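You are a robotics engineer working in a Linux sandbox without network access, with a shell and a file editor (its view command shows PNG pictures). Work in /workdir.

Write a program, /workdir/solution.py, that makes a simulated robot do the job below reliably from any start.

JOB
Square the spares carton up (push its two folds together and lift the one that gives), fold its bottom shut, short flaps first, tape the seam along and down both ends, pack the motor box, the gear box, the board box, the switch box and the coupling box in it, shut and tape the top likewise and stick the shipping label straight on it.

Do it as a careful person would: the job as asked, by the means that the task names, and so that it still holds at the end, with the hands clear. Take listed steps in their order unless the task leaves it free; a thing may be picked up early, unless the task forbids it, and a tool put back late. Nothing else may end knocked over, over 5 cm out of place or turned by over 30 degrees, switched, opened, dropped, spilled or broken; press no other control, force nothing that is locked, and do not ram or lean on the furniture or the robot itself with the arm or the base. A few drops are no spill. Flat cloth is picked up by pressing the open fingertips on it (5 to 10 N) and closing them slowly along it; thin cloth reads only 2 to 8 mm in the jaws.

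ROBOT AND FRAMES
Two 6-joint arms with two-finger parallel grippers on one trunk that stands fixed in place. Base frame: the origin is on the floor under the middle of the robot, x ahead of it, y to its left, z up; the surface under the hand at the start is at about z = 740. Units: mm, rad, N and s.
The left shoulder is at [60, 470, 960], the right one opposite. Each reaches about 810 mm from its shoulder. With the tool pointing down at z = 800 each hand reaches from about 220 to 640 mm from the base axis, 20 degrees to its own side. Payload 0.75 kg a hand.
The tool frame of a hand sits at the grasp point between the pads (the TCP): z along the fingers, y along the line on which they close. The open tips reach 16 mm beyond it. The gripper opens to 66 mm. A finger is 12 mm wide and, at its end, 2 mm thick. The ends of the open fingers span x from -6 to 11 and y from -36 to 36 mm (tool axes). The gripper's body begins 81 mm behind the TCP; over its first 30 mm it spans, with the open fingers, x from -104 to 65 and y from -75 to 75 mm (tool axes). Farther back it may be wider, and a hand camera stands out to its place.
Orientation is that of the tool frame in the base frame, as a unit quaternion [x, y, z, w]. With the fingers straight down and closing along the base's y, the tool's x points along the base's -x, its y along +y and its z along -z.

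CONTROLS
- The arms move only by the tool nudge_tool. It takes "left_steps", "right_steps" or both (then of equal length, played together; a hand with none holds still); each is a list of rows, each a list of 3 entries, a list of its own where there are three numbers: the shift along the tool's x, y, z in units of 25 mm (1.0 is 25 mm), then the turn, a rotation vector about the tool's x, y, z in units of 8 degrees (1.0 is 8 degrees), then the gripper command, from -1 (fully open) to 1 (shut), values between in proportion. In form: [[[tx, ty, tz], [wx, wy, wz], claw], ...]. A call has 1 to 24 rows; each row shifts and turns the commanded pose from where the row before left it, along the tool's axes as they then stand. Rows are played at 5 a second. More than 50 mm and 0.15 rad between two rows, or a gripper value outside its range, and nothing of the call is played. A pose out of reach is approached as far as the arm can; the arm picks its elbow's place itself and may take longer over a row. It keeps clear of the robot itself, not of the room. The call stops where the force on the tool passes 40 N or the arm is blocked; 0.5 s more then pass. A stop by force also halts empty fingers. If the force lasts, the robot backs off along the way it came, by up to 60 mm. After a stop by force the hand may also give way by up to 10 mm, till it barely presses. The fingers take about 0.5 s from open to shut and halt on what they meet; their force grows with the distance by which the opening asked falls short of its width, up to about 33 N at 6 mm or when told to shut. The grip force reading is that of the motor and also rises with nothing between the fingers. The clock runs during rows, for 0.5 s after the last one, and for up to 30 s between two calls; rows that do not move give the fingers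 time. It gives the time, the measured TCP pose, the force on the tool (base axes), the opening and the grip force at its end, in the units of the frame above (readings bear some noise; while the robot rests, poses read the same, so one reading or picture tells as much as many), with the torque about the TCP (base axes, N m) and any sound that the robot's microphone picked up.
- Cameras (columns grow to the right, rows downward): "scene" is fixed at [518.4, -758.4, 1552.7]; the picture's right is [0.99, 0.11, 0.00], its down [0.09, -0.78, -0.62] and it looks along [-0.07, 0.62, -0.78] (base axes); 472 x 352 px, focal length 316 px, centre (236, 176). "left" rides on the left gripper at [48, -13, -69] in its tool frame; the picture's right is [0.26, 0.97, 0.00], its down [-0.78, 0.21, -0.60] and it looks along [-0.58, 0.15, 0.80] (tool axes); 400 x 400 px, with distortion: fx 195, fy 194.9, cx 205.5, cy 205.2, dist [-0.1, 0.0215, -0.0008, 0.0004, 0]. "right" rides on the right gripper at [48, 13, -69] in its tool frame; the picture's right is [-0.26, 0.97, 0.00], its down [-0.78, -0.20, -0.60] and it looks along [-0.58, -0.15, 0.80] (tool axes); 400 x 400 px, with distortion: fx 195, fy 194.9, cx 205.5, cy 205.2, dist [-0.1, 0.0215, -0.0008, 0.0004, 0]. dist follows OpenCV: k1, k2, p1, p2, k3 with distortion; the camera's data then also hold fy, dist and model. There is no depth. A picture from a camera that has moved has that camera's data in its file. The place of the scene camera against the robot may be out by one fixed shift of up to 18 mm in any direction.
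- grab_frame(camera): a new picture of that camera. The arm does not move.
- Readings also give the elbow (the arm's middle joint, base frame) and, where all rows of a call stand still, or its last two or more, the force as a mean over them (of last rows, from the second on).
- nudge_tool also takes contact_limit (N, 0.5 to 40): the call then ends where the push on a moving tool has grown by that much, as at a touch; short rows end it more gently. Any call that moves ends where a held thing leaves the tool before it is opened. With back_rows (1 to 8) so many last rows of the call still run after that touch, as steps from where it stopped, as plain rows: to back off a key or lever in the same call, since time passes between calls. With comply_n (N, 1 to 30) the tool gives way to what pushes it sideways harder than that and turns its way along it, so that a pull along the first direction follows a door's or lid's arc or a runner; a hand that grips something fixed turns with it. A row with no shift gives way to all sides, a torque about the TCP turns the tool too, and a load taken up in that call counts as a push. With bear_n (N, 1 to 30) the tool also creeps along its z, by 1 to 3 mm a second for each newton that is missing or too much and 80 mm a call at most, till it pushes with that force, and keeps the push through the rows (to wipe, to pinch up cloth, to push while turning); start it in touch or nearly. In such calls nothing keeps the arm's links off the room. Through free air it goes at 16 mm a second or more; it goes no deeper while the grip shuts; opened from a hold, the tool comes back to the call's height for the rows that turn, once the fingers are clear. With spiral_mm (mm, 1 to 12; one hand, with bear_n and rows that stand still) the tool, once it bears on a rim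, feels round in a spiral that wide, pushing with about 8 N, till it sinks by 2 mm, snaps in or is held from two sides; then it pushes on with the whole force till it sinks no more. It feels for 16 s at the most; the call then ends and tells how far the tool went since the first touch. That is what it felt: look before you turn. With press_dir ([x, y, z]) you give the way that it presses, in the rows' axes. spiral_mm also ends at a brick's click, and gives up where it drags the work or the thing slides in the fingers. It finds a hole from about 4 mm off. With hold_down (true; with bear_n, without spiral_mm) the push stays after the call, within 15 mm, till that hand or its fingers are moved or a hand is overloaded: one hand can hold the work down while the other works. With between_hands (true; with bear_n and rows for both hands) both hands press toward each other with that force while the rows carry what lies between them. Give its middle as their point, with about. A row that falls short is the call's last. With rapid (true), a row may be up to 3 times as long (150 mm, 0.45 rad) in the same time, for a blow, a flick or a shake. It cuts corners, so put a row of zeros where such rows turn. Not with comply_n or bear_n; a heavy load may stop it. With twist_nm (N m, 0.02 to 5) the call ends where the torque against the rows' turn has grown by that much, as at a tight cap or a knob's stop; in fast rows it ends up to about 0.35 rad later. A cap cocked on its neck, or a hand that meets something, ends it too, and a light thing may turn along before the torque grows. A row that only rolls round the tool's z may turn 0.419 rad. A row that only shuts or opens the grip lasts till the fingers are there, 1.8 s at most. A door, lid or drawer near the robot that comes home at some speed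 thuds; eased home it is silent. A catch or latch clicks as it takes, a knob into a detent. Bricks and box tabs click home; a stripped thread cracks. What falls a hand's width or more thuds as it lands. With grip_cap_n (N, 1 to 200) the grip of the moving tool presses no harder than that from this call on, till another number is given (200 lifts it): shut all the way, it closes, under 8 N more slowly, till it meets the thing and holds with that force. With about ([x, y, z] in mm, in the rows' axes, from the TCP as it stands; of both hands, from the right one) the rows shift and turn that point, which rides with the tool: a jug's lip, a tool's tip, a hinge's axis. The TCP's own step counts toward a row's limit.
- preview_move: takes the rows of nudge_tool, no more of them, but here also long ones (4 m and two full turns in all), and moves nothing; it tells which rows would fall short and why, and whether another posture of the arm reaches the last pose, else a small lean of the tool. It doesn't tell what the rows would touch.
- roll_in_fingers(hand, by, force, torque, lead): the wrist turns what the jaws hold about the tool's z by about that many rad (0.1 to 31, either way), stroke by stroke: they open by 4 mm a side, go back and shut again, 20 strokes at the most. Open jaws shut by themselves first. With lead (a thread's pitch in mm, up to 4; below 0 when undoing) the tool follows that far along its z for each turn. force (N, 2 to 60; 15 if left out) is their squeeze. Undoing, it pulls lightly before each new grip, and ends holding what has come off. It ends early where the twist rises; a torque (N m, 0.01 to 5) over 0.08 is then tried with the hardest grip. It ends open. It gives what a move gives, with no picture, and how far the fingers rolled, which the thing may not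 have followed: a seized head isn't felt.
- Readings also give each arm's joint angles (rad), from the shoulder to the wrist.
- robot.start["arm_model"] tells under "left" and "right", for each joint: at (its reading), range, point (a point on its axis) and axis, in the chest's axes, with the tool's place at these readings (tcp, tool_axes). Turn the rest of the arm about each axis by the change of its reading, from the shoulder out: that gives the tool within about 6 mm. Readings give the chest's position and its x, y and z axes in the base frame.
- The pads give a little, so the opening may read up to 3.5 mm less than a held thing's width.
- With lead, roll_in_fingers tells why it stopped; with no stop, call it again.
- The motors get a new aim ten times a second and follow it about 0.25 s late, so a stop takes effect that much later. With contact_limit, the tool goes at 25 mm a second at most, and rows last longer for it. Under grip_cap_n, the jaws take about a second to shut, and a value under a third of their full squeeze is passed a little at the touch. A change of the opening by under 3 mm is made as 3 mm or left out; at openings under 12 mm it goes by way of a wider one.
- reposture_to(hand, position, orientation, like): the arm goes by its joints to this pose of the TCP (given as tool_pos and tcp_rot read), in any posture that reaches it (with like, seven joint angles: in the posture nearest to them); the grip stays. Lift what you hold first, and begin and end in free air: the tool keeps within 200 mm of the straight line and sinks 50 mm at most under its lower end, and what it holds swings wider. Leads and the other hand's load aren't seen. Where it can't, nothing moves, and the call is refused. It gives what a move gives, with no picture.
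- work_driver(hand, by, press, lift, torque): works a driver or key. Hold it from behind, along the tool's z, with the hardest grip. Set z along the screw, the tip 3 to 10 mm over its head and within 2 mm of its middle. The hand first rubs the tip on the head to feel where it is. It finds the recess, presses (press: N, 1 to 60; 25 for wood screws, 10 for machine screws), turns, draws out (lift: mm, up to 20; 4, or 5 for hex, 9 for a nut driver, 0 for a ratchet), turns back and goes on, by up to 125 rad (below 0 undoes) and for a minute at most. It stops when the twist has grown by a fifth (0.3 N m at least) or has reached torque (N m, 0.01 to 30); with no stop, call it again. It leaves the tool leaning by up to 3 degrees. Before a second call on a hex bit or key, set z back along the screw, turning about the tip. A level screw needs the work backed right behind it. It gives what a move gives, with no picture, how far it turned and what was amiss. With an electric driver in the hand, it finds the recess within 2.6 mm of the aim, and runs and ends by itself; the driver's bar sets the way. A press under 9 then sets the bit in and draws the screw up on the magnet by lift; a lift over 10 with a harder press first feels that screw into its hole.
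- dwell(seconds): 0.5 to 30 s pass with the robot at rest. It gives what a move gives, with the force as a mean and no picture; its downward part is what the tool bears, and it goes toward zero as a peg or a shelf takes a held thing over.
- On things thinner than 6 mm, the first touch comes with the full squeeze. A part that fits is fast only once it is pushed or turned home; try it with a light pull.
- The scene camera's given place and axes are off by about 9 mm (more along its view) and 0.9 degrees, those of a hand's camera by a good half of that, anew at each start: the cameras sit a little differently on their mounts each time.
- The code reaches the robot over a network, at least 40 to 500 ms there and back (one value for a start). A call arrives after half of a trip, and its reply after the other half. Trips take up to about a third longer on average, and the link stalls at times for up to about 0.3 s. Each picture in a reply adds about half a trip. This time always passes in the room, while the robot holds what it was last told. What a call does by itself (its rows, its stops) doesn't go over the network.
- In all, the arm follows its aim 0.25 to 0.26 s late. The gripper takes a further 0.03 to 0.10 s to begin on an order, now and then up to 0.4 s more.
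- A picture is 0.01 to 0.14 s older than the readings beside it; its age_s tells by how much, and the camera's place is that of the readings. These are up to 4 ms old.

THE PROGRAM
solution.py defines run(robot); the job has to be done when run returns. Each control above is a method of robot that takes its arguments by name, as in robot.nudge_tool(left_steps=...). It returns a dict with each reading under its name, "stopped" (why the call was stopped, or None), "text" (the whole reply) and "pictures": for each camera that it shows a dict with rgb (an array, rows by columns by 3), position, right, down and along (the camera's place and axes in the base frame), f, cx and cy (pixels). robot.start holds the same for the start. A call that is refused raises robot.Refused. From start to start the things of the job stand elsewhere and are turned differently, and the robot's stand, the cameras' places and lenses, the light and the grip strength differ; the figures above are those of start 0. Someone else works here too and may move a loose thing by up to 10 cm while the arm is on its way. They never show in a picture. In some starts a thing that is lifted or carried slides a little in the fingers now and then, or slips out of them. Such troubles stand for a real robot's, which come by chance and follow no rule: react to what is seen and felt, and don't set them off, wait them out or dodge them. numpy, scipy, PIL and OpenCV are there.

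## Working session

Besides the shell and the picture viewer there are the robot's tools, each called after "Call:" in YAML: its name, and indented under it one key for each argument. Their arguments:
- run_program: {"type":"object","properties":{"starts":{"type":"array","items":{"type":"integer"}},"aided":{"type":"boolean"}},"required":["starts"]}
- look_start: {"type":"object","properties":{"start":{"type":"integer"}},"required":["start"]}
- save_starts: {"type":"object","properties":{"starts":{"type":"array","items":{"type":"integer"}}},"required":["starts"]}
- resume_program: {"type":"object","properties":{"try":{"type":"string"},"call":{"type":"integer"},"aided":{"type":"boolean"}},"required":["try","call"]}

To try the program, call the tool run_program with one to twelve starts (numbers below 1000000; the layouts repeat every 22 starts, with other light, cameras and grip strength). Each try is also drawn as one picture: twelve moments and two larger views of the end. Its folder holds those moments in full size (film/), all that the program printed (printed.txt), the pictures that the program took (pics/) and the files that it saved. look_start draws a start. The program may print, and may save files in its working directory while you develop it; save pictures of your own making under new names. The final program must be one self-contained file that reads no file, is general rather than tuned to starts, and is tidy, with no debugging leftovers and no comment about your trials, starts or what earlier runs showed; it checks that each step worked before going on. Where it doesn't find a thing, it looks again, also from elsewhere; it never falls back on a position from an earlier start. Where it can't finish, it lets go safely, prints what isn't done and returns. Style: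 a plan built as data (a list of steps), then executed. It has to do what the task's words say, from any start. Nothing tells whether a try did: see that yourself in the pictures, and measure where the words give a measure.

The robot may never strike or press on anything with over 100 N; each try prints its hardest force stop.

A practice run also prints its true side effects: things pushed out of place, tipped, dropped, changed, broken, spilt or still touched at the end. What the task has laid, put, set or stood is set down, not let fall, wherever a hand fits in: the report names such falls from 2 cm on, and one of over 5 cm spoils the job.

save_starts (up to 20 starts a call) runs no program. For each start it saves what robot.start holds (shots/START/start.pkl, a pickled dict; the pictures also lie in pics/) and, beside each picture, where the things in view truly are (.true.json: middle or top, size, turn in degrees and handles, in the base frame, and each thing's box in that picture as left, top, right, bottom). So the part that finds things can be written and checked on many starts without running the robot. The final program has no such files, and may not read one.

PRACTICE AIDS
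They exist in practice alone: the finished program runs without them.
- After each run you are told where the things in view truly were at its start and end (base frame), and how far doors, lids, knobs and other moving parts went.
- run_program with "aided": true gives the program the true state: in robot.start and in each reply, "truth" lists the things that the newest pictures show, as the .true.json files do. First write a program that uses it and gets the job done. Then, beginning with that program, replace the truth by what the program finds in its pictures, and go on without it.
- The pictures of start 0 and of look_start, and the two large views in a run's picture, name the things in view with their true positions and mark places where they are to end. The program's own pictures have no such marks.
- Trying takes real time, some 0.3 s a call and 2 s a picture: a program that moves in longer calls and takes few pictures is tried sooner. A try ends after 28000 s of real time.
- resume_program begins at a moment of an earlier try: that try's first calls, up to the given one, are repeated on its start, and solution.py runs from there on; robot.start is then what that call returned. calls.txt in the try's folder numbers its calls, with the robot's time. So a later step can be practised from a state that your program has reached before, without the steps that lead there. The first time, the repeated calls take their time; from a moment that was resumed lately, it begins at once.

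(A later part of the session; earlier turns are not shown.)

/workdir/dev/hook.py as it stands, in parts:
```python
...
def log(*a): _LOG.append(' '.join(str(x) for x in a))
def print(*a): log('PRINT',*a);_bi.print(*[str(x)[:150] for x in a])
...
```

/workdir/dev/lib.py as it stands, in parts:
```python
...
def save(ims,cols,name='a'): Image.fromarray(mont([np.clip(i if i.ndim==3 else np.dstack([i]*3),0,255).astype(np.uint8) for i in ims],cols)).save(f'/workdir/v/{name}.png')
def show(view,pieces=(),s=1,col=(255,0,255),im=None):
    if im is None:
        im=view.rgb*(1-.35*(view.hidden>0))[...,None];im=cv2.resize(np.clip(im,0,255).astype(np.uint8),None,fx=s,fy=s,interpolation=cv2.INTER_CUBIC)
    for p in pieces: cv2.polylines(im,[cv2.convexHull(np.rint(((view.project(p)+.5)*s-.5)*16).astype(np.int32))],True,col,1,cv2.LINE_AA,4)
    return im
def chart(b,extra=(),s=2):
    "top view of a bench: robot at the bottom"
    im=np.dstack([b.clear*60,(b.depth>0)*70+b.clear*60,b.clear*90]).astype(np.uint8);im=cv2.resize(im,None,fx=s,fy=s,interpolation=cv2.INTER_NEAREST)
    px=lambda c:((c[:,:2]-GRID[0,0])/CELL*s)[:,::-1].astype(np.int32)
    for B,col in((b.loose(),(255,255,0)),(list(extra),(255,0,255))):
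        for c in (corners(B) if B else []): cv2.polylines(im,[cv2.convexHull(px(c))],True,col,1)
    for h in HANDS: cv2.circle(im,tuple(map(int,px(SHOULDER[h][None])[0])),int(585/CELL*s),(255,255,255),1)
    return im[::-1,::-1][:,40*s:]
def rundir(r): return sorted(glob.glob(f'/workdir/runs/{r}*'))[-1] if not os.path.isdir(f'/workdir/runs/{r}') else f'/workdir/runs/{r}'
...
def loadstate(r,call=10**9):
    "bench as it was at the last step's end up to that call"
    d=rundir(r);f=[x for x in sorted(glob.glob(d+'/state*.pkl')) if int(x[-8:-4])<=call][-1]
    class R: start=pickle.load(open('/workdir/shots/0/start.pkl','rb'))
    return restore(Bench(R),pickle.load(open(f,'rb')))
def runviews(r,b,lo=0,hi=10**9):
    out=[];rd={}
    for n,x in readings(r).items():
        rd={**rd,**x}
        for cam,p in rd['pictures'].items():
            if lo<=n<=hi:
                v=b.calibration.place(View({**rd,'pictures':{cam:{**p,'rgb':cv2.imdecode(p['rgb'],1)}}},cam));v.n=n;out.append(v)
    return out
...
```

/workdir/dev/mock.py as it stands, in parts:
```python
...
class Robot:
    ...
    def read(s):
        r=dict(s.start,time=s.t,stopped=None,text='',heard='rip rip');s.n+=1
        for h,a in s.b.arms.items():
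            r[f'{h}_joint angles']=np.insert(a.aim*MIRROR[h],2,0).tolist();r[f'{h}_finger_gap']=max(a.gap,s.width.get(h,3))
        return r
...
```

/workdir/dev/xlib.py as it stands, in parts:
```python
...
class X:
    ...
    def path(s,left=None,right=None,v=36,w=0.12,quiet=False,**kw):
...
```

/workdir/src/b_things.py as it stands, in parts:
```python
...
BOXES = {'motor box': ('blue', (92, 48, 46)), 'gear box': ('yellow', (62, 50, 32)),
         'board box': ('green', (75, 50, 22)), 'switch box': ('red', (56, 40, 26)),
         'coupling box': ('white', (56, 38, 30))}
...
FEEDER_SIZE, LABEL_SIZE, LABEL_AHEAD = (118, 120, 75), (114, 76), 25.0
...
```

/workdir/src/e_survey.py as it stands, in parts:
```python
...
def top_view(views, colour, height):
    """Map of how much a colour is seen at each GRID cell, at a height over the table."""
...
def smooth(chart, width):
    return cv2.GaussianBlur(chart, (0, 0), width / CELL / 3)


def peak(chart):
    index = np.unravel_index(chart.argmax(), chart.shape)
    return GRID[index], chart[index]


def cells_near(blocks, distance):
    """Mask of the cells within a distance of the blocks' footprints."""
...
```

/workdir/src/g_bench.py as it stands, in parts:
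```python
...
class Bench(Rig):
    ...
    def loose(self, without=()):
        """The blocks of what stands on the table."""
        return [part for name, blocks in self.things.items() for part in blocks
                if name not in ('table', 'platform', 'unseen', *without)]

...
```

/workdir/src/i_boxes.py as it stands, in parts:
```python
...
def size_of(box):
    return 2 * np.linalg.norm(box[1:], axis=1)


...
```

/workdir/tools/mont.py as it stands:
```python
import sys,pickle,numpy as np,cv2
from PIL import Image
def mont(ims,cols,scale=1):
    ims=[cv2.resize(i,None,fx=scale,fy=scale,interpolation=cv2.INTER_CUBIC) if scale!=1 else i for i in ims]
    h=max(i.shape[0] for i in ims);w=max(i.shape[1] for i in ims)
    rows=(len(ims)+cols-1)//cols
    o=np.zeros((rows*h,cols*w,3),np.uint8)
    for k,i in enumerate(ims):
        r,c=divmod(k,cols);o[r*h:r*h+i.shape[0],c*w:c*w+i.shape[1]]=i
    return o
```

```bash
cd /workdir; for s in 15 17; do echo "--- $s"; awk '/== fold the top/{n++} n>=1&&n<=4' runs/104_start$s/log.txt | sed '/== take the tape/,$d' | cut -c1-215 | grep -v "^MARK\|cpu\|PRINT\|back_off" | sed 's/| truth.*//; s/backW [0-9]*; //; s/[a-z]*B [-0-9]*; //g; s/; rightW [0-9]*//' | awk '/snap/{if(substr($0,14)!=substr(p,14))print; p=$0; next}{print}' ; done
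```

```text
--- 15
== fold the top shut () call 629 t1105
  #630 see [ 413.8 -228.7  119.    90. ] -> [ 413.6 -227.6  118.5   90. ] front [ 337.1 -269.2  791.5] 
  #634 see [ 413.6 -227.6  118.5   90. ] -> [ 413.6 -227.6  118.5   90. ] front [ 337.2 -269.1  791.5] 
#635 t1118 pinch_flap:1854 fold_right_flap:2070 | l lag(-2,0,0) r0 g65.7 F(0,0,0) est(0,0,-1) rd17
#636 t1119 grip:1154 pinch_flap:1855 | l lag(-2,-1,1) r0 g2.3 F(0,0,0) est(1,-2,0) rd15
#637 t1120 fold_right_flap:2071 | l lag(-1,-2,1) r0 g2.3 F(0,0,-6) est(2,-2,-6) rd11
#638 t1122 pinch_flap:1854 fold_right_flap:2072 | r lag(-2,2,-4) r1 g66.0 F(0,0,0) est(-2,-2,2) rd8
#639 t1123 grip:1154 pinch_flap:1855 | r lag(0,2,-3) r1 g2.6 F(0,0,0) est(-3,-2,2) rd6
#640 t1124 fold_right_flap:2073 | r lag(0,1,-3) r1 g2.5 F(0,0,-7) est(-3,-2,-5) rd12
#641 t1128 fold_right_flap:2074 | r lag(0,-1,-5) r1 g2.9 F(0,0,-7) est(-2,0,-3) rd15
#642 t1134 fold_right_flap:2076 | r lag(-2,9,-1) r1 g20.5 F(0,0,-4) est(-4,-6,-3) rd8
#643 t1135 fold_right_flap:2076 | r lag(-3,10,-1) r1 g13.7 F(0,0,-4) est(-5,-6,-5) rd10
#644 t1137 fold_right_flap:2078 | r lag(1,12,-3) r1 g0.0 F(0,0,-7) est(-5,-7,-5) rd13
    snap 645:  [499, -187, 792] y-62.0 t90; backT -7; frontT -8; leftW 88; rightT 99
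== fold the top shut () call 645 t1137
#646 t1139 let_go:2089 | l lag(1,1,0) r0 g44.1 F(0,0,0) est(1,-1,-1) rd16
    snap 647:  [499, -187, 792] y-62.0 t90; backT -7; frontT -7; leftW 88; rightT 99
  #648 see [ 413.6 -227.6  118.5   90. ] -> [ 413.2 -228.5  118.6   90. ] front [ 336.8 -270.1  791.5] 
#649 t1142 fold_left_flap:2096 | l lag(-3,2,-1) r1 g65.7 F(0,0,0) est(2,-2,-2) rd8
#651 t1148 fold_left_flap:2097 | l lag(-4,0,-6) r1 g65.7 F(0,0,-4) est(2,-3,-4) rd15
    snap 652:  [499, -188, 792] y-62.0 t90; backT -7; frontT -7; leftT 96; leftW 88; rightT 99
== fold the top shut () call 653 t1148
#654 t1154 fold_back_flap:2108 | l lag(9,2,5) r1 g44.5 F(-5,-3,-10) est(-9,1,-10) rd18
#655 t1160 fold_back_flap:2108 | l lag(0,0,1) r0 g11.7 F(0,0,-6) est(1,-2,-6) rd18
#656 t1161 fold_back_flap:2108 | l lag(0,1,1) r1 g0.0 F(0,0,-13) est(3,-5,-14) rd22
#657 t1163 fold_back_flap:2111 | r lag(-2,1,-3) r1 g0.0 F(0,0,0) est(-1,-1,0) rd5
#658 t1164 fold_back_flap:2112 | r lag(-2,1,-5) r1 g0.0 F(0,0,0) est(-2,-1,0) rd5
  #659 see [ 413.2 -228.5  118.6   90. ] -> [ 413.2 -229.4  119.9   90. ] front [ 337.7 -272.7  791.5] 
    snap 660:  [496, -187, 792] y-61.0 t90; backT -7; frontT 90; leftT 90; leftW 88; rightT 90
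== fold the top shut () call 660 t1164
#662 t1170 fold_front_flap:2121 | r lag(-3,1,-1) r1 g0.0 F(0,0,0) est(-1,-2,-3) rd4
#663 t1175 fold_front_flap:2122 | r lag(-1,2,1) r1 g0.0 F(0,0,-5) est(-6,-5,-9) rd16
#664 t1178 fold_front_flap:2124 | l lag(-1,-1,0) r1 g60.2 F(0,0,-15) est(4,-7,-15) rd28
#665 t1179 fold_front_flap:2125 | r lag(-4,4,-1) r1 g0.0 F(0,0,0) est(-3,-5,-2) rd7
#666 t1180 fold_front_flap:2126 | r lag(-4,4,-3) r1 g0.0 F(0,0,0) est(-2,-4,-1) rd5
  #667 see [ 413.2 -229.4  119.9   90. ] -> [ 412.7 -231.   119.5   90. ] front [ 337.  -273.9  791.5] 
    snap 668:  [496, -187, 792] y-61.0 t90; backT 90; frontT 90; leftT 90; leftW 88; rightT 90
--- 17
== fold the top shut () call 649 t1112
  #650 see [ 453.1 -204.7  124.3   90. ] -> [ 452.7 -206.1  123.4   90. ] front [ 380.1 -253.9  791.5] 
  #654 see [ 452.7 -206.1  123.4   90. ] -> [ 452.4 -205.6  123.4   90. ] front [ 379.8 -253.5  791.5] 
#655 t1126 pinch_flap:1854 fold_right_flap:2070 | l lag(1,1,-1) r0 g65.6 F(0,0,0) est(1,-1,0) rd16
#656 t1128 grip:1154 pinch_flap:1855 | l lag(-1,-3,2) r0 g2.9 F(0,0,0) est(0,0,1) rd9
#657 t1129 fold_right_flap:2071 | l lag(1,-2,0) r0 g2.6 F(0,0,-6) est(1,-2,-5) rd12
#658 t1131 pinch_flap:1854 fold_right_flap:2072 | r lag(0,-1,0) r0 g65.9 F(0,0,0) est(2,1,0) rd9
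#659 t1132 grip:1154 pinch_flap:1855 | r lag(1,1,1) r0 g2.6 F(0,0,0) est(1,0,1) rd9
#660 t1133 fold_right_flap:2073 | r lag(1,1,0) r1 g2.6 F(0,0,-7) est(2,1,-6) rd12
#661 t1137 fold_right_flap:2074 | r lag(-1,3,-5) r1 g3.2 F(0,0,-7) est(0,-1,-5) rd14
#662 t1142 fold_right_flap:2076 | r lag(0,7,0) r1 g20.8 F(0,0,-4) est(0,-2,-1) rd8
#663 t1144 fold_right_flap:2076 | r lag(-1,7,-2) r1 g11.5 F(0,0,-4) est(0,-3,-1) rd10
#664 t1146 fold_right_flap:2078 | r lag(2,8,-2) r1 g0.0 F(0,0,-7) est(0,-3,-3) rd12
    snap 665:  [524, -153, 792] y-56.0 t90; backT -6; frontT -7; rightT 98
== fold the top shut () call 665 t1146
#666 t1148 let_go:2089 | l lag(0,-2,-1) r0 g43.8 F(0,0,0) est(1,-1,1) rd16
    snap 667:  [524, -153, 792] y-56.0 t90; backT -6; frontT -6; rightT 98
  #668 see [ 452.4 -205.6  123.4   90. ] -> [ 452.5 -206.8  124.2   90. ] front [ 380.5 -255.6  791.5] 
#669 t1151 fold_left_flap:2096 | l lag(-1,0,0) r0 g65.6 F(0,0,0) est(2,-2,0) rd7
    snap 670:  [524, -153, 792] y-56.0 t90; backT -6; frontT -6; leftW 89; rightT 98
#671 t1156 fold_left_flap:2097 | l lag(-2,0,-4) r1 g65.6 F(0,0,-4) est(3,-4,-4) rd10
    snap 672:  [524, -153, 792] y-56.0 t90; backT -6; frontT -6; leftT 94; leftW 89; rightT 98
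== fold the top shut () call 673 t1156
#674 t1162 fold_back_flap:2108 | l lag(5,1,-1) r0 g47.4 F(-5,-3,-10) est(-7,-1,-8) rd18
#675 t1168 fold_back_flap:2108 | l lag(-2,1,0) r1 g11.5 F(0,0,-6) est(4,-6,-8) rd24
#676 t1169 fold_back_flap:2108 | l lag(-2,1,0) r1 g0.0 F(0,0,-13) est(4,-6,-14) rd20
#677 t1171 fold_back_flap:2111 | r lag(1,1,1) r0 g0.0 F(0,0,0) est(1,0,1) rd6
#678 t1172 fold_back_flap:2112 | r lag(1,1,0) r1 g0.0 F(0,0,0) est(0,0,2) rd5
  #679 see [ 452.5 -206.8  124.2   90. ] -> [ 451.2 -206.9  124.3   90. ] front [ 379.4 -256.   791.5] 
    snap 680:  [522, -153, 792] y-56.0 t90; backT -6; frontT 90; leftT 90; leftW 89; rightT 90
== fold the top shut () call 680 t1172
#682 t1178 fold_front_flap:2121 | r lag(0,0,1) r0 g0.0 F(0,0,0) est(1,1,1) rd4
#683 t1183 fold_front_flap:2122 | r lag(3,0,2) r0 g0.0 F(0,0,-5) est(1,1,-4) rd10
#684 t1185 fold_front_flap:2124 | l lag(0,1,1) r1 g59.8 F(0,0,-15) est(5,-8,-17) rd28
#685 t1187 fold_front_flap:2125 | r lag(1,1,2) r0 g0.0 F(0,0,0) est(2,1,1) rd6
#686 t1188 fold_front_flap:2126 | r lag(0,1,0) r1 g0.0 F(0,0,0) est(1,0,2) rd6
  #687 see [ 451.2 -206.9  124.3   90. ] -> [ 450.7 -206.2  124.3   90. ] front [ 378.8 -255.2  791.5] 
    snap 688:  [522, -152, 792] y-56.0 t90; backT 90; frontT 90; leftT 90; leftW 89; rightT 90
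```

```bash
cd /workdir; cat src/e_survey.py; cat dev/lib.py | head -60; grep -n "STOP\|PRINT\|boxes" runs/104_start15/log.txt | cut -c1-260 | head -12
```

```text
# ------------------------------------------------------------------ survey

CELL = 5.0
GRID = np.stack(np.meshgrid(np.arange(150, 900, CELL), np.arange(-1200, 700, CELL),
                            indexing='ij'), axis=-1)


def top_view(views, colour, height):
    """Map of how much a colour is seen at each GRID cell, at a height over the table."""
    total, weight = np.zeros(GRID.shape[:2]), np.full(GRID.shape[:2], 0.02)
    for view in views:
        rays = vec(*GRID[0, 0], TABLE + height) - view.pose[0]
        lens = np.array([[view.focal, 0, view.middle[0]], [0, view.focal, view.middle[1]],
                         [0, 0, 1]])
        warp = lens @ view.pose[1].T @ np.column_stack([(0, CELL, 0), (CELL, 0, 0), rays])
        shown, seen = (cv2.warpPerspective(image.astype(np.float32), warp, GRID.shape[1::-1],
                                           flags=cv2.INTER_LINEAR | cv2.WARP_INVERSE_MAP)
                       for image in (view.hidden == 0, view.colour(colour)))
        x, y = GRID[:, :1, 0] - view.pose[0][0], GRID[:1, :, 1] - view.pose[0][1]
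        distance = np.sqrt(x * x + y * y + rays[2] ** 2)
        ahead = view.pose[1][0, 2] * x + view.pose[1][1, 2] * y + view.pose[1][2, 2] * rays[2] > 0
        trust = np.maximum(-rays[2] / distance - 0.25, 0) * 500 / distance * (shown > 0.99) * ahead
        total += trust * seen
        weight += trust
    return total / weight


def smooth(chart, width):
    return cv2.GaussianBlur(chart, (0, 0), width / CELL / 3)


def peak(chart):
    index = np.unravel_index(chart.argmax(), chart.shape)
    return GRID[index], chart[index]


def cells_near(blocks, distance):
    """Mask of the cells within a distance of the blocks' footprints."""
    mask = np.ones(GRID.shape[:2], np.uint8)
    for points in corners(blocks):
        cells = np.rint((points[:, :2] - GRID[0, 0]) / CELL).astype(np.int32)
        cv2.fillConvexPoly(mask, cv2.convexHull(cells[:, ::-1].copy()), 0)
    return cv2.distanceTransform(mask, cv2.DIST_L2, 5) * CELL <= distance


def cell_value(chart, points):
    index = (np.asarray(points)[..., :2] - GRID[0, 0]) / CELL
    return map_coordinates(chart, np.moveaxis(np.atleast_2d(index), -1, 0), float, 1)


def largest_patch(mask):
    _, labels, stats, _ = cv2.connectedComponentsWithStats(mask.astype(np.uint8))
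    return labels == 1 + stats[1:, cv2.CC_STAT_AREA].argmax() if mask.any() else mask


def table_depth(bare):
    """How far each cell lies inside the table's edge (below 0: outside it)."""
    patch = cv2.morphologyEx((bare > 0.55).astype(np.uint8), cv2.MORPH_OPEN, np.ones((8, 8)))
    if patch.sum() * CELL ** 2 < 1e5:
        raise Failed('the table is not in view')
    top = np.zeros(patch.shape, np.uint8)
    cv2.fillConvexPoly(top, cv2.convexHull(cv2.findNonZero(patch)), 1)
    return (cv2.distanceTransform(top, cv2.DIST_L2, 5)
            - cv2.distanceTransform(1 - top, cv2.DIST_L2, 5)) * CELL


def best_views(views, point, count):
    """The views that show a point unhidden, from nearest and from most steeply above."""
    def merit(view):
        ray = view.pose[0] - point
        around = view.project(point + 35 * np.array([heading(a) for a in range(0, 360, 45)]))
        shown = (view.sample(view.hidden, around, 1) == 0).mean()
        return shown ** 3 * view.focal * ray[2] / (ray @ ray)
    return [view for view in sorted(views, key=merit, reverse=True)[:count] if merit(view) > 0.03]


def find_flat_carton(views):
    patch = largest_patch((top_view(views, 'card', 10) > 0.5) & (GRID[..., 0] < 720))
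    if patch.sum() * CELL ** 2 < 2e4:
        raise Failed('no flat carton in view')
    guess = np.r_[GRID[patch].mean(0) + (0, WIDTH / 2), 90]
    match = locate(flat_carton, guess, (45, 45, 18), [Sight.of(view, 'card') for view in views])
    if not match.good(0.4, 40):
        raise Failed('the flat carton does not show clearly')
    return match.values


def find_gun(views, allowed):
    """The lying tape gun's x, y and yaw, or None."""
    red = top_view(views, 'red', 50) * allowed
    ring = smooth(top_view(views, 'tape', 50), 130)
    hub, strength = peak(smooth(red, 60) * ring)
    views = best_views(views, vec(*hub, TABLE + 50), 2)
    if strength < 0.03 or not views:
        return None
    yaw = max(range(0, 360, 5), key=lambda a: cell_value(
        red, [hub - heading(a + 10)[:2] * r for r in range(80, 190, 10)]).sum())
    guess = np.r_[hub - (yawed(yaw) @ ROLL)[:2], yaw]
    match = locate(lambda v: gun_red_parts(gun_lying(*v)), guess, (10, 10, 6),
                   [Sight.of(view, 'red') for view in views])
    return match.values if match.good(0.5, 30) else None


def find_label(views, allowed):
    """The label's x, y and yaw on its feeder, or None."""
    dark = top_view(views, 'dark', 65) * allowed
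    centre, strength = peak(smooth(top_view(views, 'white', FEEDER_SIZE[2]) * allowed, 70)
                            * smooth(dark, 150))
    views = best_views(views, vec(*centre, TABLE + FEEDER_SIZE[2]), 2)
    if strength < 0.03 or not views:
        return None
    match = locate(lambda v: [corners(label_block(*v))], np.r_[centre, 0], (10, 10, 20),
                   [Sight.of(view, 'white') for view in views])
    return match.values if match.good(0.5, 25) else None


def find_leaflet(views, bare, depth):
    """A block round the leaflet that stands at the back of the table, in a list."""
    white = (smooth(top_view(views, 'white', 0), 90) > 0.3) & (bare < 0.15)
    white &= (GRID[..., 0] > 550) & (depth > 100).any(0)
    patch = largest_patch(cv2.morphologyEx(white.astype(np.uint8), cv2.MORPH_OPEN, np.ones((9, 9))))
    if patch.sum() * CELL ** 2 < 1.5e4:
        return []
    centre, size, angle = cv2.minAreaRect(GRID[patch].astype(np.float32))
    return [box_block(size + (270,), *centre, angle)]


def box_sight(view, colour):
    other = np.max([view.colour(name) for name in ('table', 'card', 'blue', 'yellow', 'green', 'red')
                    if name != colour], axis=0)
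    inside = np.maximum(view.colour(colour), view.colour('pale') * (1 - other))
    inside = cv2.morphologyEx(inside, cv2.MORPH_CLOSE, np.ones((5, 5)))
    return Sight(view, inside, 1 - inside)


def find_box(name, views, allowed, any_way_up=False):
    """A box's block, or None."""
    colour, size = BOXES[name]
    chart = top_view(views, colour, size[2] * 0.8)
    chart = smooth(chart * allowed, 40) - 0.7 * smooth(chart, 150)
    chart *= ramp(smooth(top_view(views, 'table', size[2] / 2), 25), 0.7, 0.1)
    chart *= ramp(smooth(top_view(views, 'table', 0), 200), 0, 0.35)
    sizes = [size] + any_way_up * [(size[0], size[2], size[1]), (size[1], size[2], size[0])]
    for _ in range(5):
        centre, strength = peak(chart)
        near = best_views(views, vec(*centre, TABLE + size[2]), 2)
        if strength < 0.12 or not near:
            return None
        sights, found = [box_sight(view, colour) for view in near], []
        for s in sizes:
            match = locate(lambda v: [corners(box_block(s, *v))], np.r_[centre, 0], (9, 9, 60),
                           sights)
            if match.good(0.55, 18) or match.good(0.4, 55):
                found.append((match.agreeing / match.total + 0.12 * (s == size),
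                              box_block(s, *match.values)))
        if found:
            return max(found, key=lambda f: f[0])[1]
        chart[np.linalg.norm(GRID - centre, axis=2) < 45] = 0
    return None
"loads src/*.py into one namespace for offline tests"
import glob,sys,json,os,pickle,time
sys.path[:0]=['/workdir/tools']
for _f in sorted(glob.glob('/workdir/src/*.py')): exec(compile(open(_f).read(),_f,'exec'),globals())
from PIL import Image
from mont import mont
np.set_printoptions(precision=1,suppress=True,linewidth=200)
def loadpic(path):
    path=path.replace('.png','').replace('.json','');d=json.load(open(path+'.json'));d['rgb']=np.array(Image.open(path+'.png').convert('RGB'));return d
def oldview(path,cam):
    p=loadpic(path);return View({**p['read'],'pictures':{cam:p}},cam)
def save(ims,cols,name='a'): Image.fromarray(mont([np.clip(i if i.ndim==3 else np.dstack([i]*3),0,255).astype(np.uint8) for i in ims],cols)).save(f'/workdir/v/{name}.png')
def show(view,pieces=(),s=1,col=(255,0,255),im=None):
    if im is None:
        im=view.rgb*(1-.35*(view.hidden>0))[...,None];im=cv2.resize(np.clip(im,0,255).astype(np.uint8),None,fx=s,fy=s,interpolation=cv2.INTER_CUBIC)
    for p in pieces: cv2.polylines(im,[cv2.convexHull(np.rint(((view.project(p)+.5)*s-.5)*16).astype(np.int32))],True,col,1,cv2.LINE_AA,4)
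    return im
def chart(b,extra=(),s=2):
    "top view of a bench: robot at the bottom"
    im=np.dstack([b.clear*60,(b.depth>0)*70+b.clear*60,b.clear*90]).astype(np.uint8);im=cv2.resize(im,None,fx=s,fy=s,interpolation=cv2.INTER_NEAREST)
    px=lambda c:((c[:,:2]-GRID[0,0])/CELL*s)[:,::-1].astype(np.int32)
    for B,col in((b.loose(),(255,255,0)),(list(extra),(255,0,255))):
        for c in (corners(B) if B else []): cv2.polylines(im,[cv2.convexHull(px(c))],True,col,1)
    for h in HANDS: cv2.circle(im,tuple(map(int,px(SHOULDER[h][None])[0])),int(585/CELL*s),(255,255,255),1)
    return im[::-1,::-1][:,40*s:]
def rundir(r): return sorted(glob.glob(f'/workdir/runs/{r}*'))[-1] if not os.path.isdir(f'/workdir/runs/{r}') else f'/workdir/runs/{r}'
def restore(b,state):
    st=dict(state);b.truth=st.pop('truth',None)
    b.calibration.__dict__.update(st.pop('calibration'))
    for h,a in st.pop('arms').items(): b.arms[h].__dict__.update(a)
    c=st.pop('carton');b.carton=c and Carton(**c);b.__dict__.update(st);return b
def loadstate(r,call=10**9):
    "bench as it was at the last step's end up to that call"
    d=rundir(r);f=[x for x in sorted(glob.glob(d+'/state*.pkl')) if int(x[-8:-4])<=call][-1]
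    class R: start=pickle.load(open('/workdir/shots/0/start.pkl','rb'))
    return restore(Bench(R),pickle.load(open(f,'rb')))
def runviews(r,b,lo=0,hi=10**9):
    out=[];rd={}
    for n,x in readings(r).items():
        rd={**rd,**x}
        for cam,p in rd['pictures'].items():
            if lo<=n<=hi:
                v=b.calibration.place(View({**rd,'pictures':{cam:{**p,'rgb':cv2.imdecode(p['rgb'],1)}}},cam));v.n=n;out.append(v)
    return out
def readings(r):
    f=rundir(r)+'/readings.pkl';return pickle.load(open(f,'rb')) if os.path.exists(f) else {}
10:== clear the boxes off the work place () call 41 t65
26:   boxes board box [570, -48, 751] y-55.0 t0; coupling box [323, -747, 755] y-48.0 t0; gear box [387, 188, 756] y-2.0 t0; motor box [486, 218, 763] y-83.0 t0; switch box [480, 101, 753] y37.0 t0
27:== clear the boxes off the work place () call 58 t96
43:   boxes board box [570, -48, 751] y-55.0 t0; coupling box [323, -747, 755] y-48.0 t0; gear box [387, 188, 756] y-2.0 t0; motor box [486, 218, 763] y-83.0 t0; switch box [443, -738, 753] y55.0 t0
44:== clear the boxes off the work place () call 77 t138
72:   boxes board box [570, -48, 751] y-55.0 t0; coupling box [323, -747, 755] y-48.0 t0; gear box [324, -856, 756] y-57.0 t0; motor box [486, 218, 763] y-83.0 t0; switch box [443, -738, 753] y55.0 t0
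73:== clear the boxes off the work place () call 111 t200
75:#115 STOP ['take_box:1555', 'carry_box:1594', 'park_box:1652'] stopped in row 4 (left hand): the force on the tool passed its limit at 56 N (th [-0.9  0.   1.8]
76:PRINT trouble in "clear the boxes off the work place": stopped in row 4 (left hand): the force on the tool passed its limit at 56 N (the readings are from after the stop); the commanded pose is now the measured one
78:PRINT trouble in "clear the boxes off the work place": the motor box has been moved
109:   boxes board box [570, -48, 751] y-55.0 t0; coupling box [323, -747, 755] y-48.0 t0; gear box [324, -856, 756] y-57.0 t0; motor box [431, -838, 763] y134.0 t0; switch box [443, -738, 753] y55.0 t0
110:== clear the boxes off the work place () call 158 t289
```

```bash
cd /workdir; cat > /tmp/f1.py <<'EOF'
import sys;sys.path.insert(0,'/workdir/dev')
from lib import *
import lib
r='104_start10';b=loadstate(r);print(open(rundir(r)+'/log.txt').read()[:900])
V=runviews(r,b,24,48);print([(v.n) for v in V])
views=V[:5]
allowed=(b.depth>10)&~cells_near(b.loose(list(BOXES)),0)
print(list(b.things),[x[0] for x in b.things['leaflet']],[size_of(x) for x in b.things['leaflet']])
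dark = top_view(views, 'dark', 65) * allowed
w=top_view(views, 'white', FEEDER_SIZE[2])
print(peak(smooth(w*allowed,70)*smooth(dark,150)),peak(smooth(w,70)*smooth(top_view(views,'dark',65),150)))
save([chart(b)]+[show(v) for v in views],3)
EOF
python /tmp/f1.py
```

```text
START 10
== calibrate the arms and cameras () call 0 t0
   cpu 2 site None
MARK 32
    snap 33: backW 178; leftW 2
== find the things on the table () call 33 t61
PRINT trouble in "find the things on the table": not found: feeder
PRINT trouble in "find the things on the table": not found: feeder
PRINT trouble in "find the things on the table": not found: feeder
   cpu 5 site None
MARK 96
    snap 97: backW 178; leftW 2
PRINT not done: find the things on the table; clear the boxes off the work place; choose a site for the open tube; trial; square the carton and stand it up; spread the long flaps; fold the bottom shut; take the tape gun; tape the bottom; put the tape gun back; choose a site for packing; turn the carton over; pack the motor box; pack the gear box; pack the board box; pack the switch box; pack the coupling box; fold the top shut; tape the top; lay the label on; press the labe
[24, 26, 28, 30, 32, 33, 34, 36, 38, 41, 43, 46, 48]
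['table', 'platform', 'unseen', 'carton', 'leaflet', 'gun', 'motor box', 'gear box', 'board box', 'switch box', 'coupling box'] [array([ 782.5, -565. ,  875. ])] [array([470., 225., 270.])]
(array([ 635., -120.]), np.float64(0.18160914163293143)) (array([ 635., -120.]), np.float64(0.18160953792328843))
```

View /workdir/v/a.png

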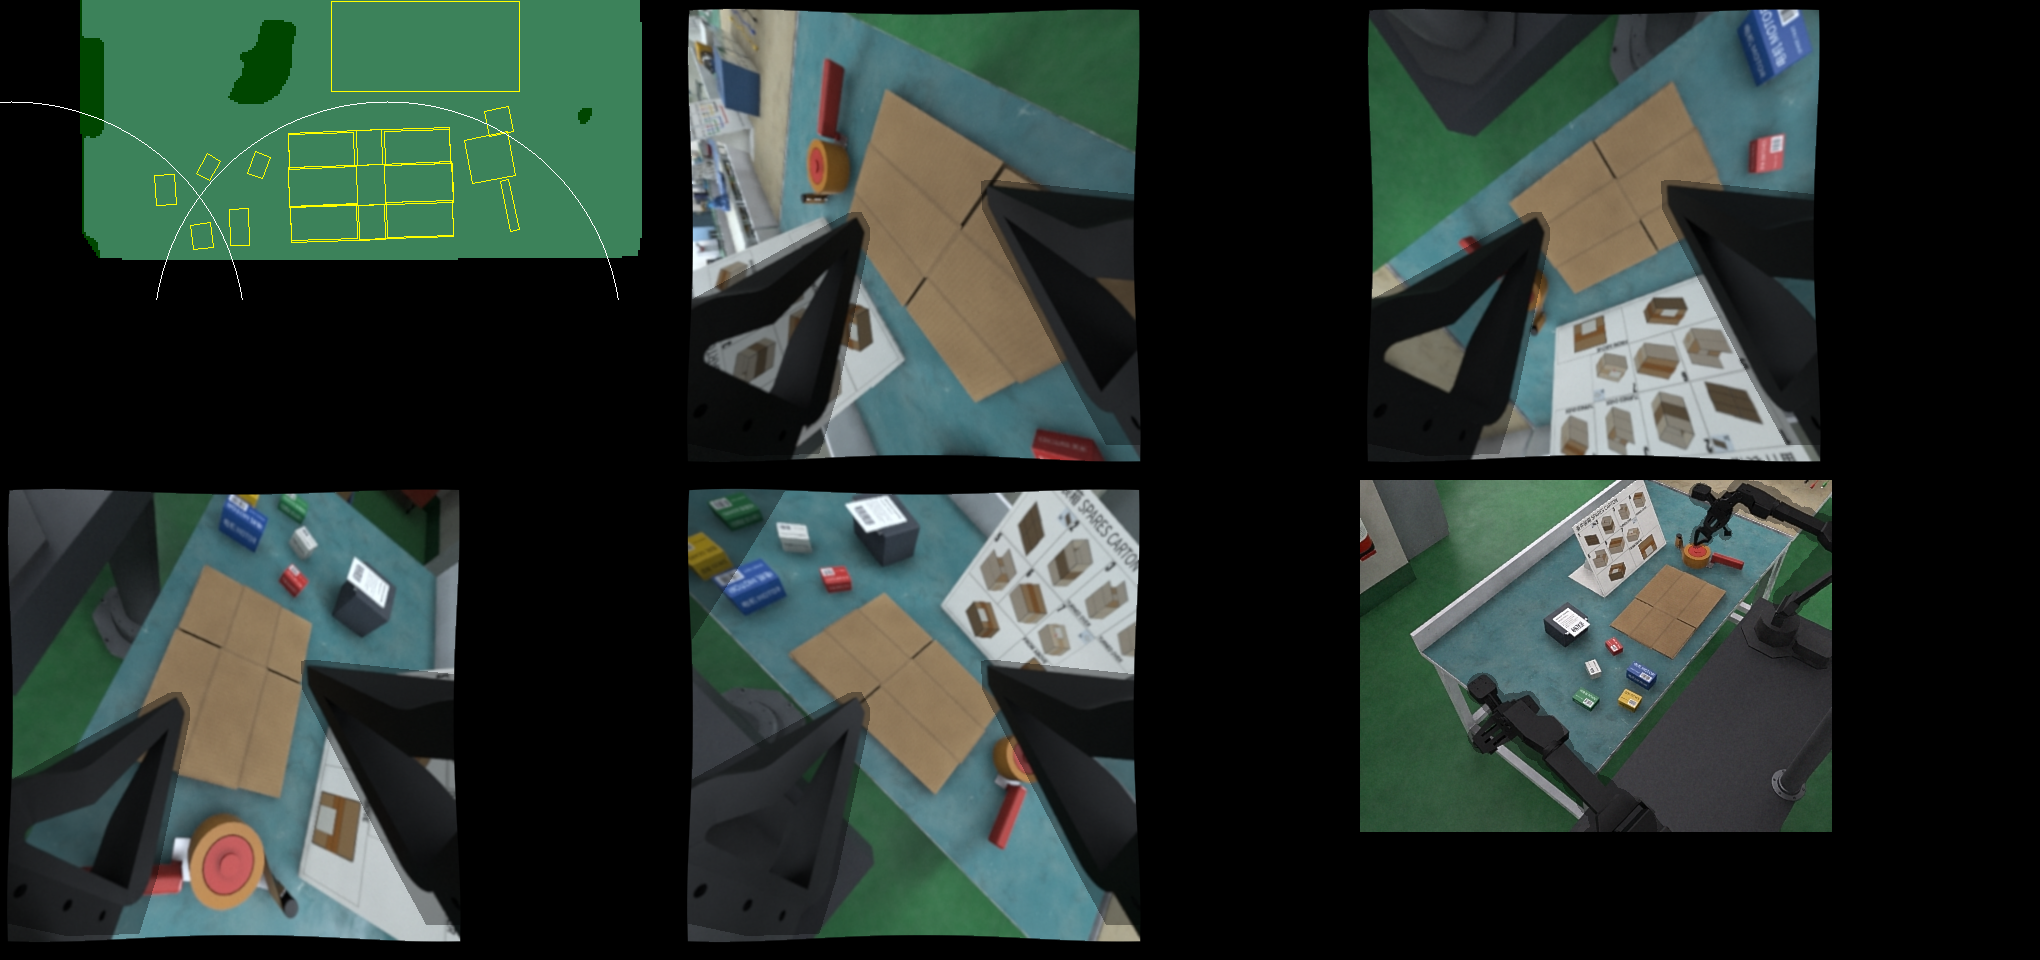

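```bash
cd /workdir; wc -l src/*.py; cat src/k_closing.py
```

```text
   301 src/a_geometry.py
   155 src/b_things.py
   225 src/c_vision.py
   133 src/d_calibration.py
   161 src/e_survey.py
   273 src/f_arms.py
   121 src/g_bench.py
    90 src/h_prepare.py
   202 src/i_boxes.py
   231 src/j_erect.py
   235 src/k_closing.py
   198 src/l_taping.py
    62 src/m_flip.py
    48 src/n_packing.py
   167 src/o_label.py
    62 src/y_site.py
    72 src/z_plan.py
  2736 total


# -------------------------------------------------- steps: folding the flaps

FLARE = -8.0


def see_standing(bench, free_hands=HANDS, doubt=(8, 8, 4), views=()):
    """Find the standing carton anew; gives by how much it is off where it was thought to be."""
    before = bench.carton
    skews = not before.shut_below and max(before.upper[2:]) <= 0
    bench.see_carton(lambda v: replace(before, centre=vec(*v[:2], before.centre[2]),
                                       axes=yawed(v[2]), opening=v[3] if skews else 90.0),
                     (*before.centre[:2], before.yaw, before.opening), (*doubt, 12 if skews else 0.1),
                     free_hands, views)
    return np.abs(corners(bench.carton.blocks()) - corners(before.blocks())).max()


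def flared(carton, angle=FLARE):
    return carton.folded(front=angle, back=angle)


def front_flap_grip(carton, gap=SHUT):
    return carton.pinch('front', carton.upper[2], -30, -20, gap)


def flaring_ways(carton, site):
    """Each hand's waypoints to pinch a long flap, lift the carton onto the site and bend the flap."""
    placed = Carton.standing(*site, shut_below=carton.shut_below).opened(carton.opening)
    stages = [replace(tube, centre=tube.centre + UP * 9) for tube in (carton, placed)]
    stages += [flared(placed, angle) for angle in (0, -13, -26, FLARE)]
    return {hand: [drawn_back(grip(carton), 70, OPEN), grip(carton, OPEN)] + list(map(grip, stages))
            for hand, grip in zip(HANDS, (back_flap_grip, front_flap_grip))}


def right_flap_way(carton):
    """The right hand pinches its short flap, squares the tube by it and folds the flap half way.

    An open tube is worked well past square first, so that its creases give and it stays square.
    """
    def grip(opening, angle=0, gap=SHUT):
        return carton.opened(opening).pinch('right', angle, -50, 35, gap, 80)

    square = 90 if carton.shut_below else 91
    openings = [] if carton.shut_below else [*np.linspace(carton.opening, 132, 7)[1:], 118, 104, square]
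    first = grip(carton.opening, 0, OPEN)
    return ([drawn_back(first, 60, OPEN), first] + [grip(opening) for opening in openings]
            + [pushing(grip(square, angle), -UP * force)
               for angle, force in ((0, 7), (10, 9), (24, 9), (39, 9), (54, 7))])


def right_stroke_way(carton):
    """The outer fingertip strokes the flap down.

    In the open tube it creases the flap so far that it stays down, and comes out again.
    Over the contents it goes on to hold the flap.
    """
    stations = [(58, -61, 35, 53, 12, 69), (70, -62, 35, 46, 22, 70), (84, -60, 35, 34, 32, 68)]
    if carton.shut_below:
        stations += [(94, -48, 30, 14, 34, 66), (96, -25, 20, -12, 28, 62), (95, -5, 12, -35, 12, 50)]
    else:
        stations += [(angle, -58, 36, tilt, 34, radius) for angle, tilt, radius in (
            (100, 20, 64), (120, 12, 56), (138, 11, 50), (110, 11, 52), (80, 11, 58))]
    return [carton.stroke('right', *station) for station in stations]


def right_flap_hold(carton):
    """The right hand's waypoints to keep its flap down from outside, clear of the back flap."""
    point = carton.stroke('right', 95, 36, 0, -46, SHUT, 34)
    return [shifted(point[:3], UP * 45), point, pushing(point, -UP * 7)]


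def bracing_way(carton):
    """The right hand astride the front flap's end, one fingertip on its flap, one on the wall."""
    axes = carton.pinch('front', -20, 0, -57)[1]
    inner = -np.sign(axes[:, 1] @ carton.axes[:, 1])
    wide, narrow = (carton.press('right', 98, 51, 32, axes, gap, inner * gap / 2) for gap in (60, 37))
    return [shifted(wide[:3], carton.axes @ vec(-40, 10, 75)), shifted(wide[:3], UP * 25),
            pushing(wide, -UP * 6), pushing(narrow, -UP * 6)]


def straddle(carton, short, roll=0.0, gap=OPEN):
    """The left hand astride the back flap's end, its inner fingertip on the left flap."""
    axes = carton.pinch('back', roll, 0, 50 - roll / 10)[1]
    inner = np.sign(axes[:, 1] @ carton.axes[:, 1])
    radius = np.interp(short, (15, 75, 104), (73, 55, 36))
    along = np.interp(short, (45, 88), (-48, -34))
    return carton.press('left', short, along, radius, axes, gap, inner * gap / 2)


def left_flap_way(carton):
    way = [straddle(carton, short) for short in (-18, 0, 15, 30, 45, 60, 75, 88)]
    return [shifted(way[0], carton.axes @ vec(15, 0, 60))] + way


def back_flap_way(carton):
    """The outer finger folds the back flap, while the inner one keeps the left flap under it.

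    At the end it slides to and fro along the flap, so that friction cannot keep it off its place.
    """
    def harder(point, forward, down):
        return pushing(point, point[3] + carton.axes @ vec(0, forward, -down))

    way = [harder(straddle(carton, 100, roll, gap), forward, down)
           for roll, gap, forward, down in ((0, 66, 0, 2), (25, 62, 2, 3), (45, 52, 6, 5),
                                            (49, 39, 8, 6))]
    return way + [harder(carton.stroke('back', angle, along, 45, tilt, gap, radius), forward, down)
                  for angle, along, tilt, gap, radius, forward, down in (
                      (64, 86, 44, 35, 41, 5, 5), (69, 86, 20, 54, 42, 4, 3),
                      (80, 84, 4, 62, 44, 2.5, 2), (90, 80, -6, 54, 48, 2.5, 1),
                      (90, 52, -10, 12, 56, 0.5, 1), (90, 88, -10, 12, 56, 0, 1),
                      (90, 66, -10, 12, 56, 0, 1))]


def back_flap_hold(carton):
    return pushing(carton.stroke('back', 90, 70, 45, -12, SHUT, 56), -UP * 13)


def front_flap_way(carton):
    """The right hand's fingertip folds the front flap."""
    axes = carton.pinch('front', -30, 0, -25)[1]
    way = [carton.press('front', angle, -20, np.interp(angle, (15, 90), (74, 62)), axes)
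           for angle in (-30, -12, 0, 15, 30, 45, 60, 75, 90)]
    return [shifted(way[0], UP * 70)] + way


def seam_hold(carton):
    """The left hand's waypoints from holding the back flap to holding both across the seam."""
    def astride(tilt, force):
        return pushing(carton.stroke('back', 90, 70, 50, tilt, 60, 56), -UP * force)
    return [astride(-12, 10), astride(0, 15)]


def left_closing_way(carton):
    """All that the left hand does, without leaving the carton, till the seam is taped."""
    hold, square = back_flap_grip(carton, OPEN), carton.opened(90)
    return ([drawn_back(hold, 70, OPEN), hold] + left_flap_way(square) + back_flap_way(square)
            + seam_hold(square) + edge_hold(square))


def right_closing_way(carton):
    square = carton.opened(90)
    return right_flap_way(carton) + right_stroke_way(square) + right_flap_hold(square)


def flare_long_flaps(bench):
    """Bend the long flaps outward, so that the short ones pass freely between them."""
    see_standing(bench)
    ways = flaring_ways(bench.carton, bench.site)
    bench.make_way('left', ways['left'])
    for hand, way in ways.items():
        bench.enter(hand, way)
    if see_standing(bench, ()) > 20:
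        raise Failed('the carton has been moved')
    ways = flaring_ways(bench.carton, bench.site)
    for hand, way in ways.items():
        pinch_flap(bench, hand, way[1])
    bench.together({hand: way[2:] for hand, way in ways.items()}, 7, 0.06)
    bench.put_carton(flared(Carton.standing(*bench.site, shut_below=bench.carton.shut_below))
                     .opened(bench.carton.opening))
    for hand in HANDS[::-1]:
        let_go(bench, hand, OPEN, 80)
    see_standing(bench)
    square = bench.carton.opened(90)
    if norm((vec(*square.centre[:2], square.yaw) - bench.site) * (1, 1, 3)) > 26:
        raise Failed('the carton does not stand on its site')


def fold_right_flap(bench):
    """The left hand holds the carton by its back flap while the right one folds the right flap."""
    see_standing(bench)
    bench.make_way('left', left_closing_way(bench.carton))
    bench.enter('left', left_closing_way(bench.carton))
    bench.enter('right', right_closing_way(bench.carton))
    if see_standing(bench, ()) > 20:
        raise Failed('the carton has been moved')
    hold, way = back_flap_grip(bench.carton, OPEN), right_flap_way(bench.carton)
    pinch_flap(bench, 'left', hold)
    bench.move('left', [pushing(back_flap_grip(bench.carton), -UP * 6)], 8)
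    pinch_flap(bench, 'right', way[1])
    bench.move('right', way[2:-4], 12, 0.07)
    bench.move('right', way[-4:], 7, 0.07)
    bench.put_carton(bench.carton.opened(90).folded(right=90))
    bench.move('right', right_stroke_way(bench.carton), 7, 0.07)
    if bench.carton.shut_below:
        bench.move('right', right_flap_hold(bench.carton)[1:], 10)
    else:
        bench.shift('right', UP * 90, 20)
        grip = front_flap_grip(bench.carton, OPEN)
        bench.enter('right', [drawn_back(grip, 60, OPEN), grip])
        pinch_flap(bench, 'right', grip)
        bench.move('right', [pushing(front_flap_grip(bench.carton), -UP * 8)], 8)


def let_go(bench, hand, gap, distance):
    here = bench.arms[hand].pose
    bench.move(hand, [drawn_back(here, 0, gap)] * 2 + [drawn_back(here, distance, gap)], 20)


def fold_left_flap(bench):
    let_go(bench, 'left', 44, 75)
    see_standing(bench, ())
    way = left_flap_way(bench.carton)
    bench.move('left', way[:2], 25)
    bench.move('left', way[2:], 7)
    bench.put_carton(bench.carton.opened(90).folded(left=90))


def fold_back_flap(bench):
    carton = bench.carton
    if not carton.shut_below:
        let_go(bench, 'right', OPEN, 60)
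        way = bracing_way(carton)
        bench.enter('right', way)
        bench.move('right', way[1:], 12)
    bench.move('left', back_flap_way(carton) + [back_flap_hold(carton)], 7, 0.06)
    bench.put_carton(carton.folded(back=90))
    if carton.shut_below:
        bench.shift('right', carton.axes @ vec(-25, 0, 30), 10)
        bench.shift('right', carton.axes @ vec(-15, 0, 80), 25)
    else:
        bench.move('right', bracing_way(carton)[-2::-1], 15)
    see_standing(bench, ())


def fold_front_flap(bench):
    way = front_flap_way(bench.carton)
    bench.enter('right', way)
    bench.move('right', way[1:2], 20)
    bench.move('right', way[2:], 8)
    bench.put_carton(bench.carton.folded(front=90))
    bench.move('left', seam_hold(bench.carton), 7, 0.06)
    bench.shift('right', UP * 20, 8)
    bench.shift('right', UP * 70)
    see_standing(bench, ())
```

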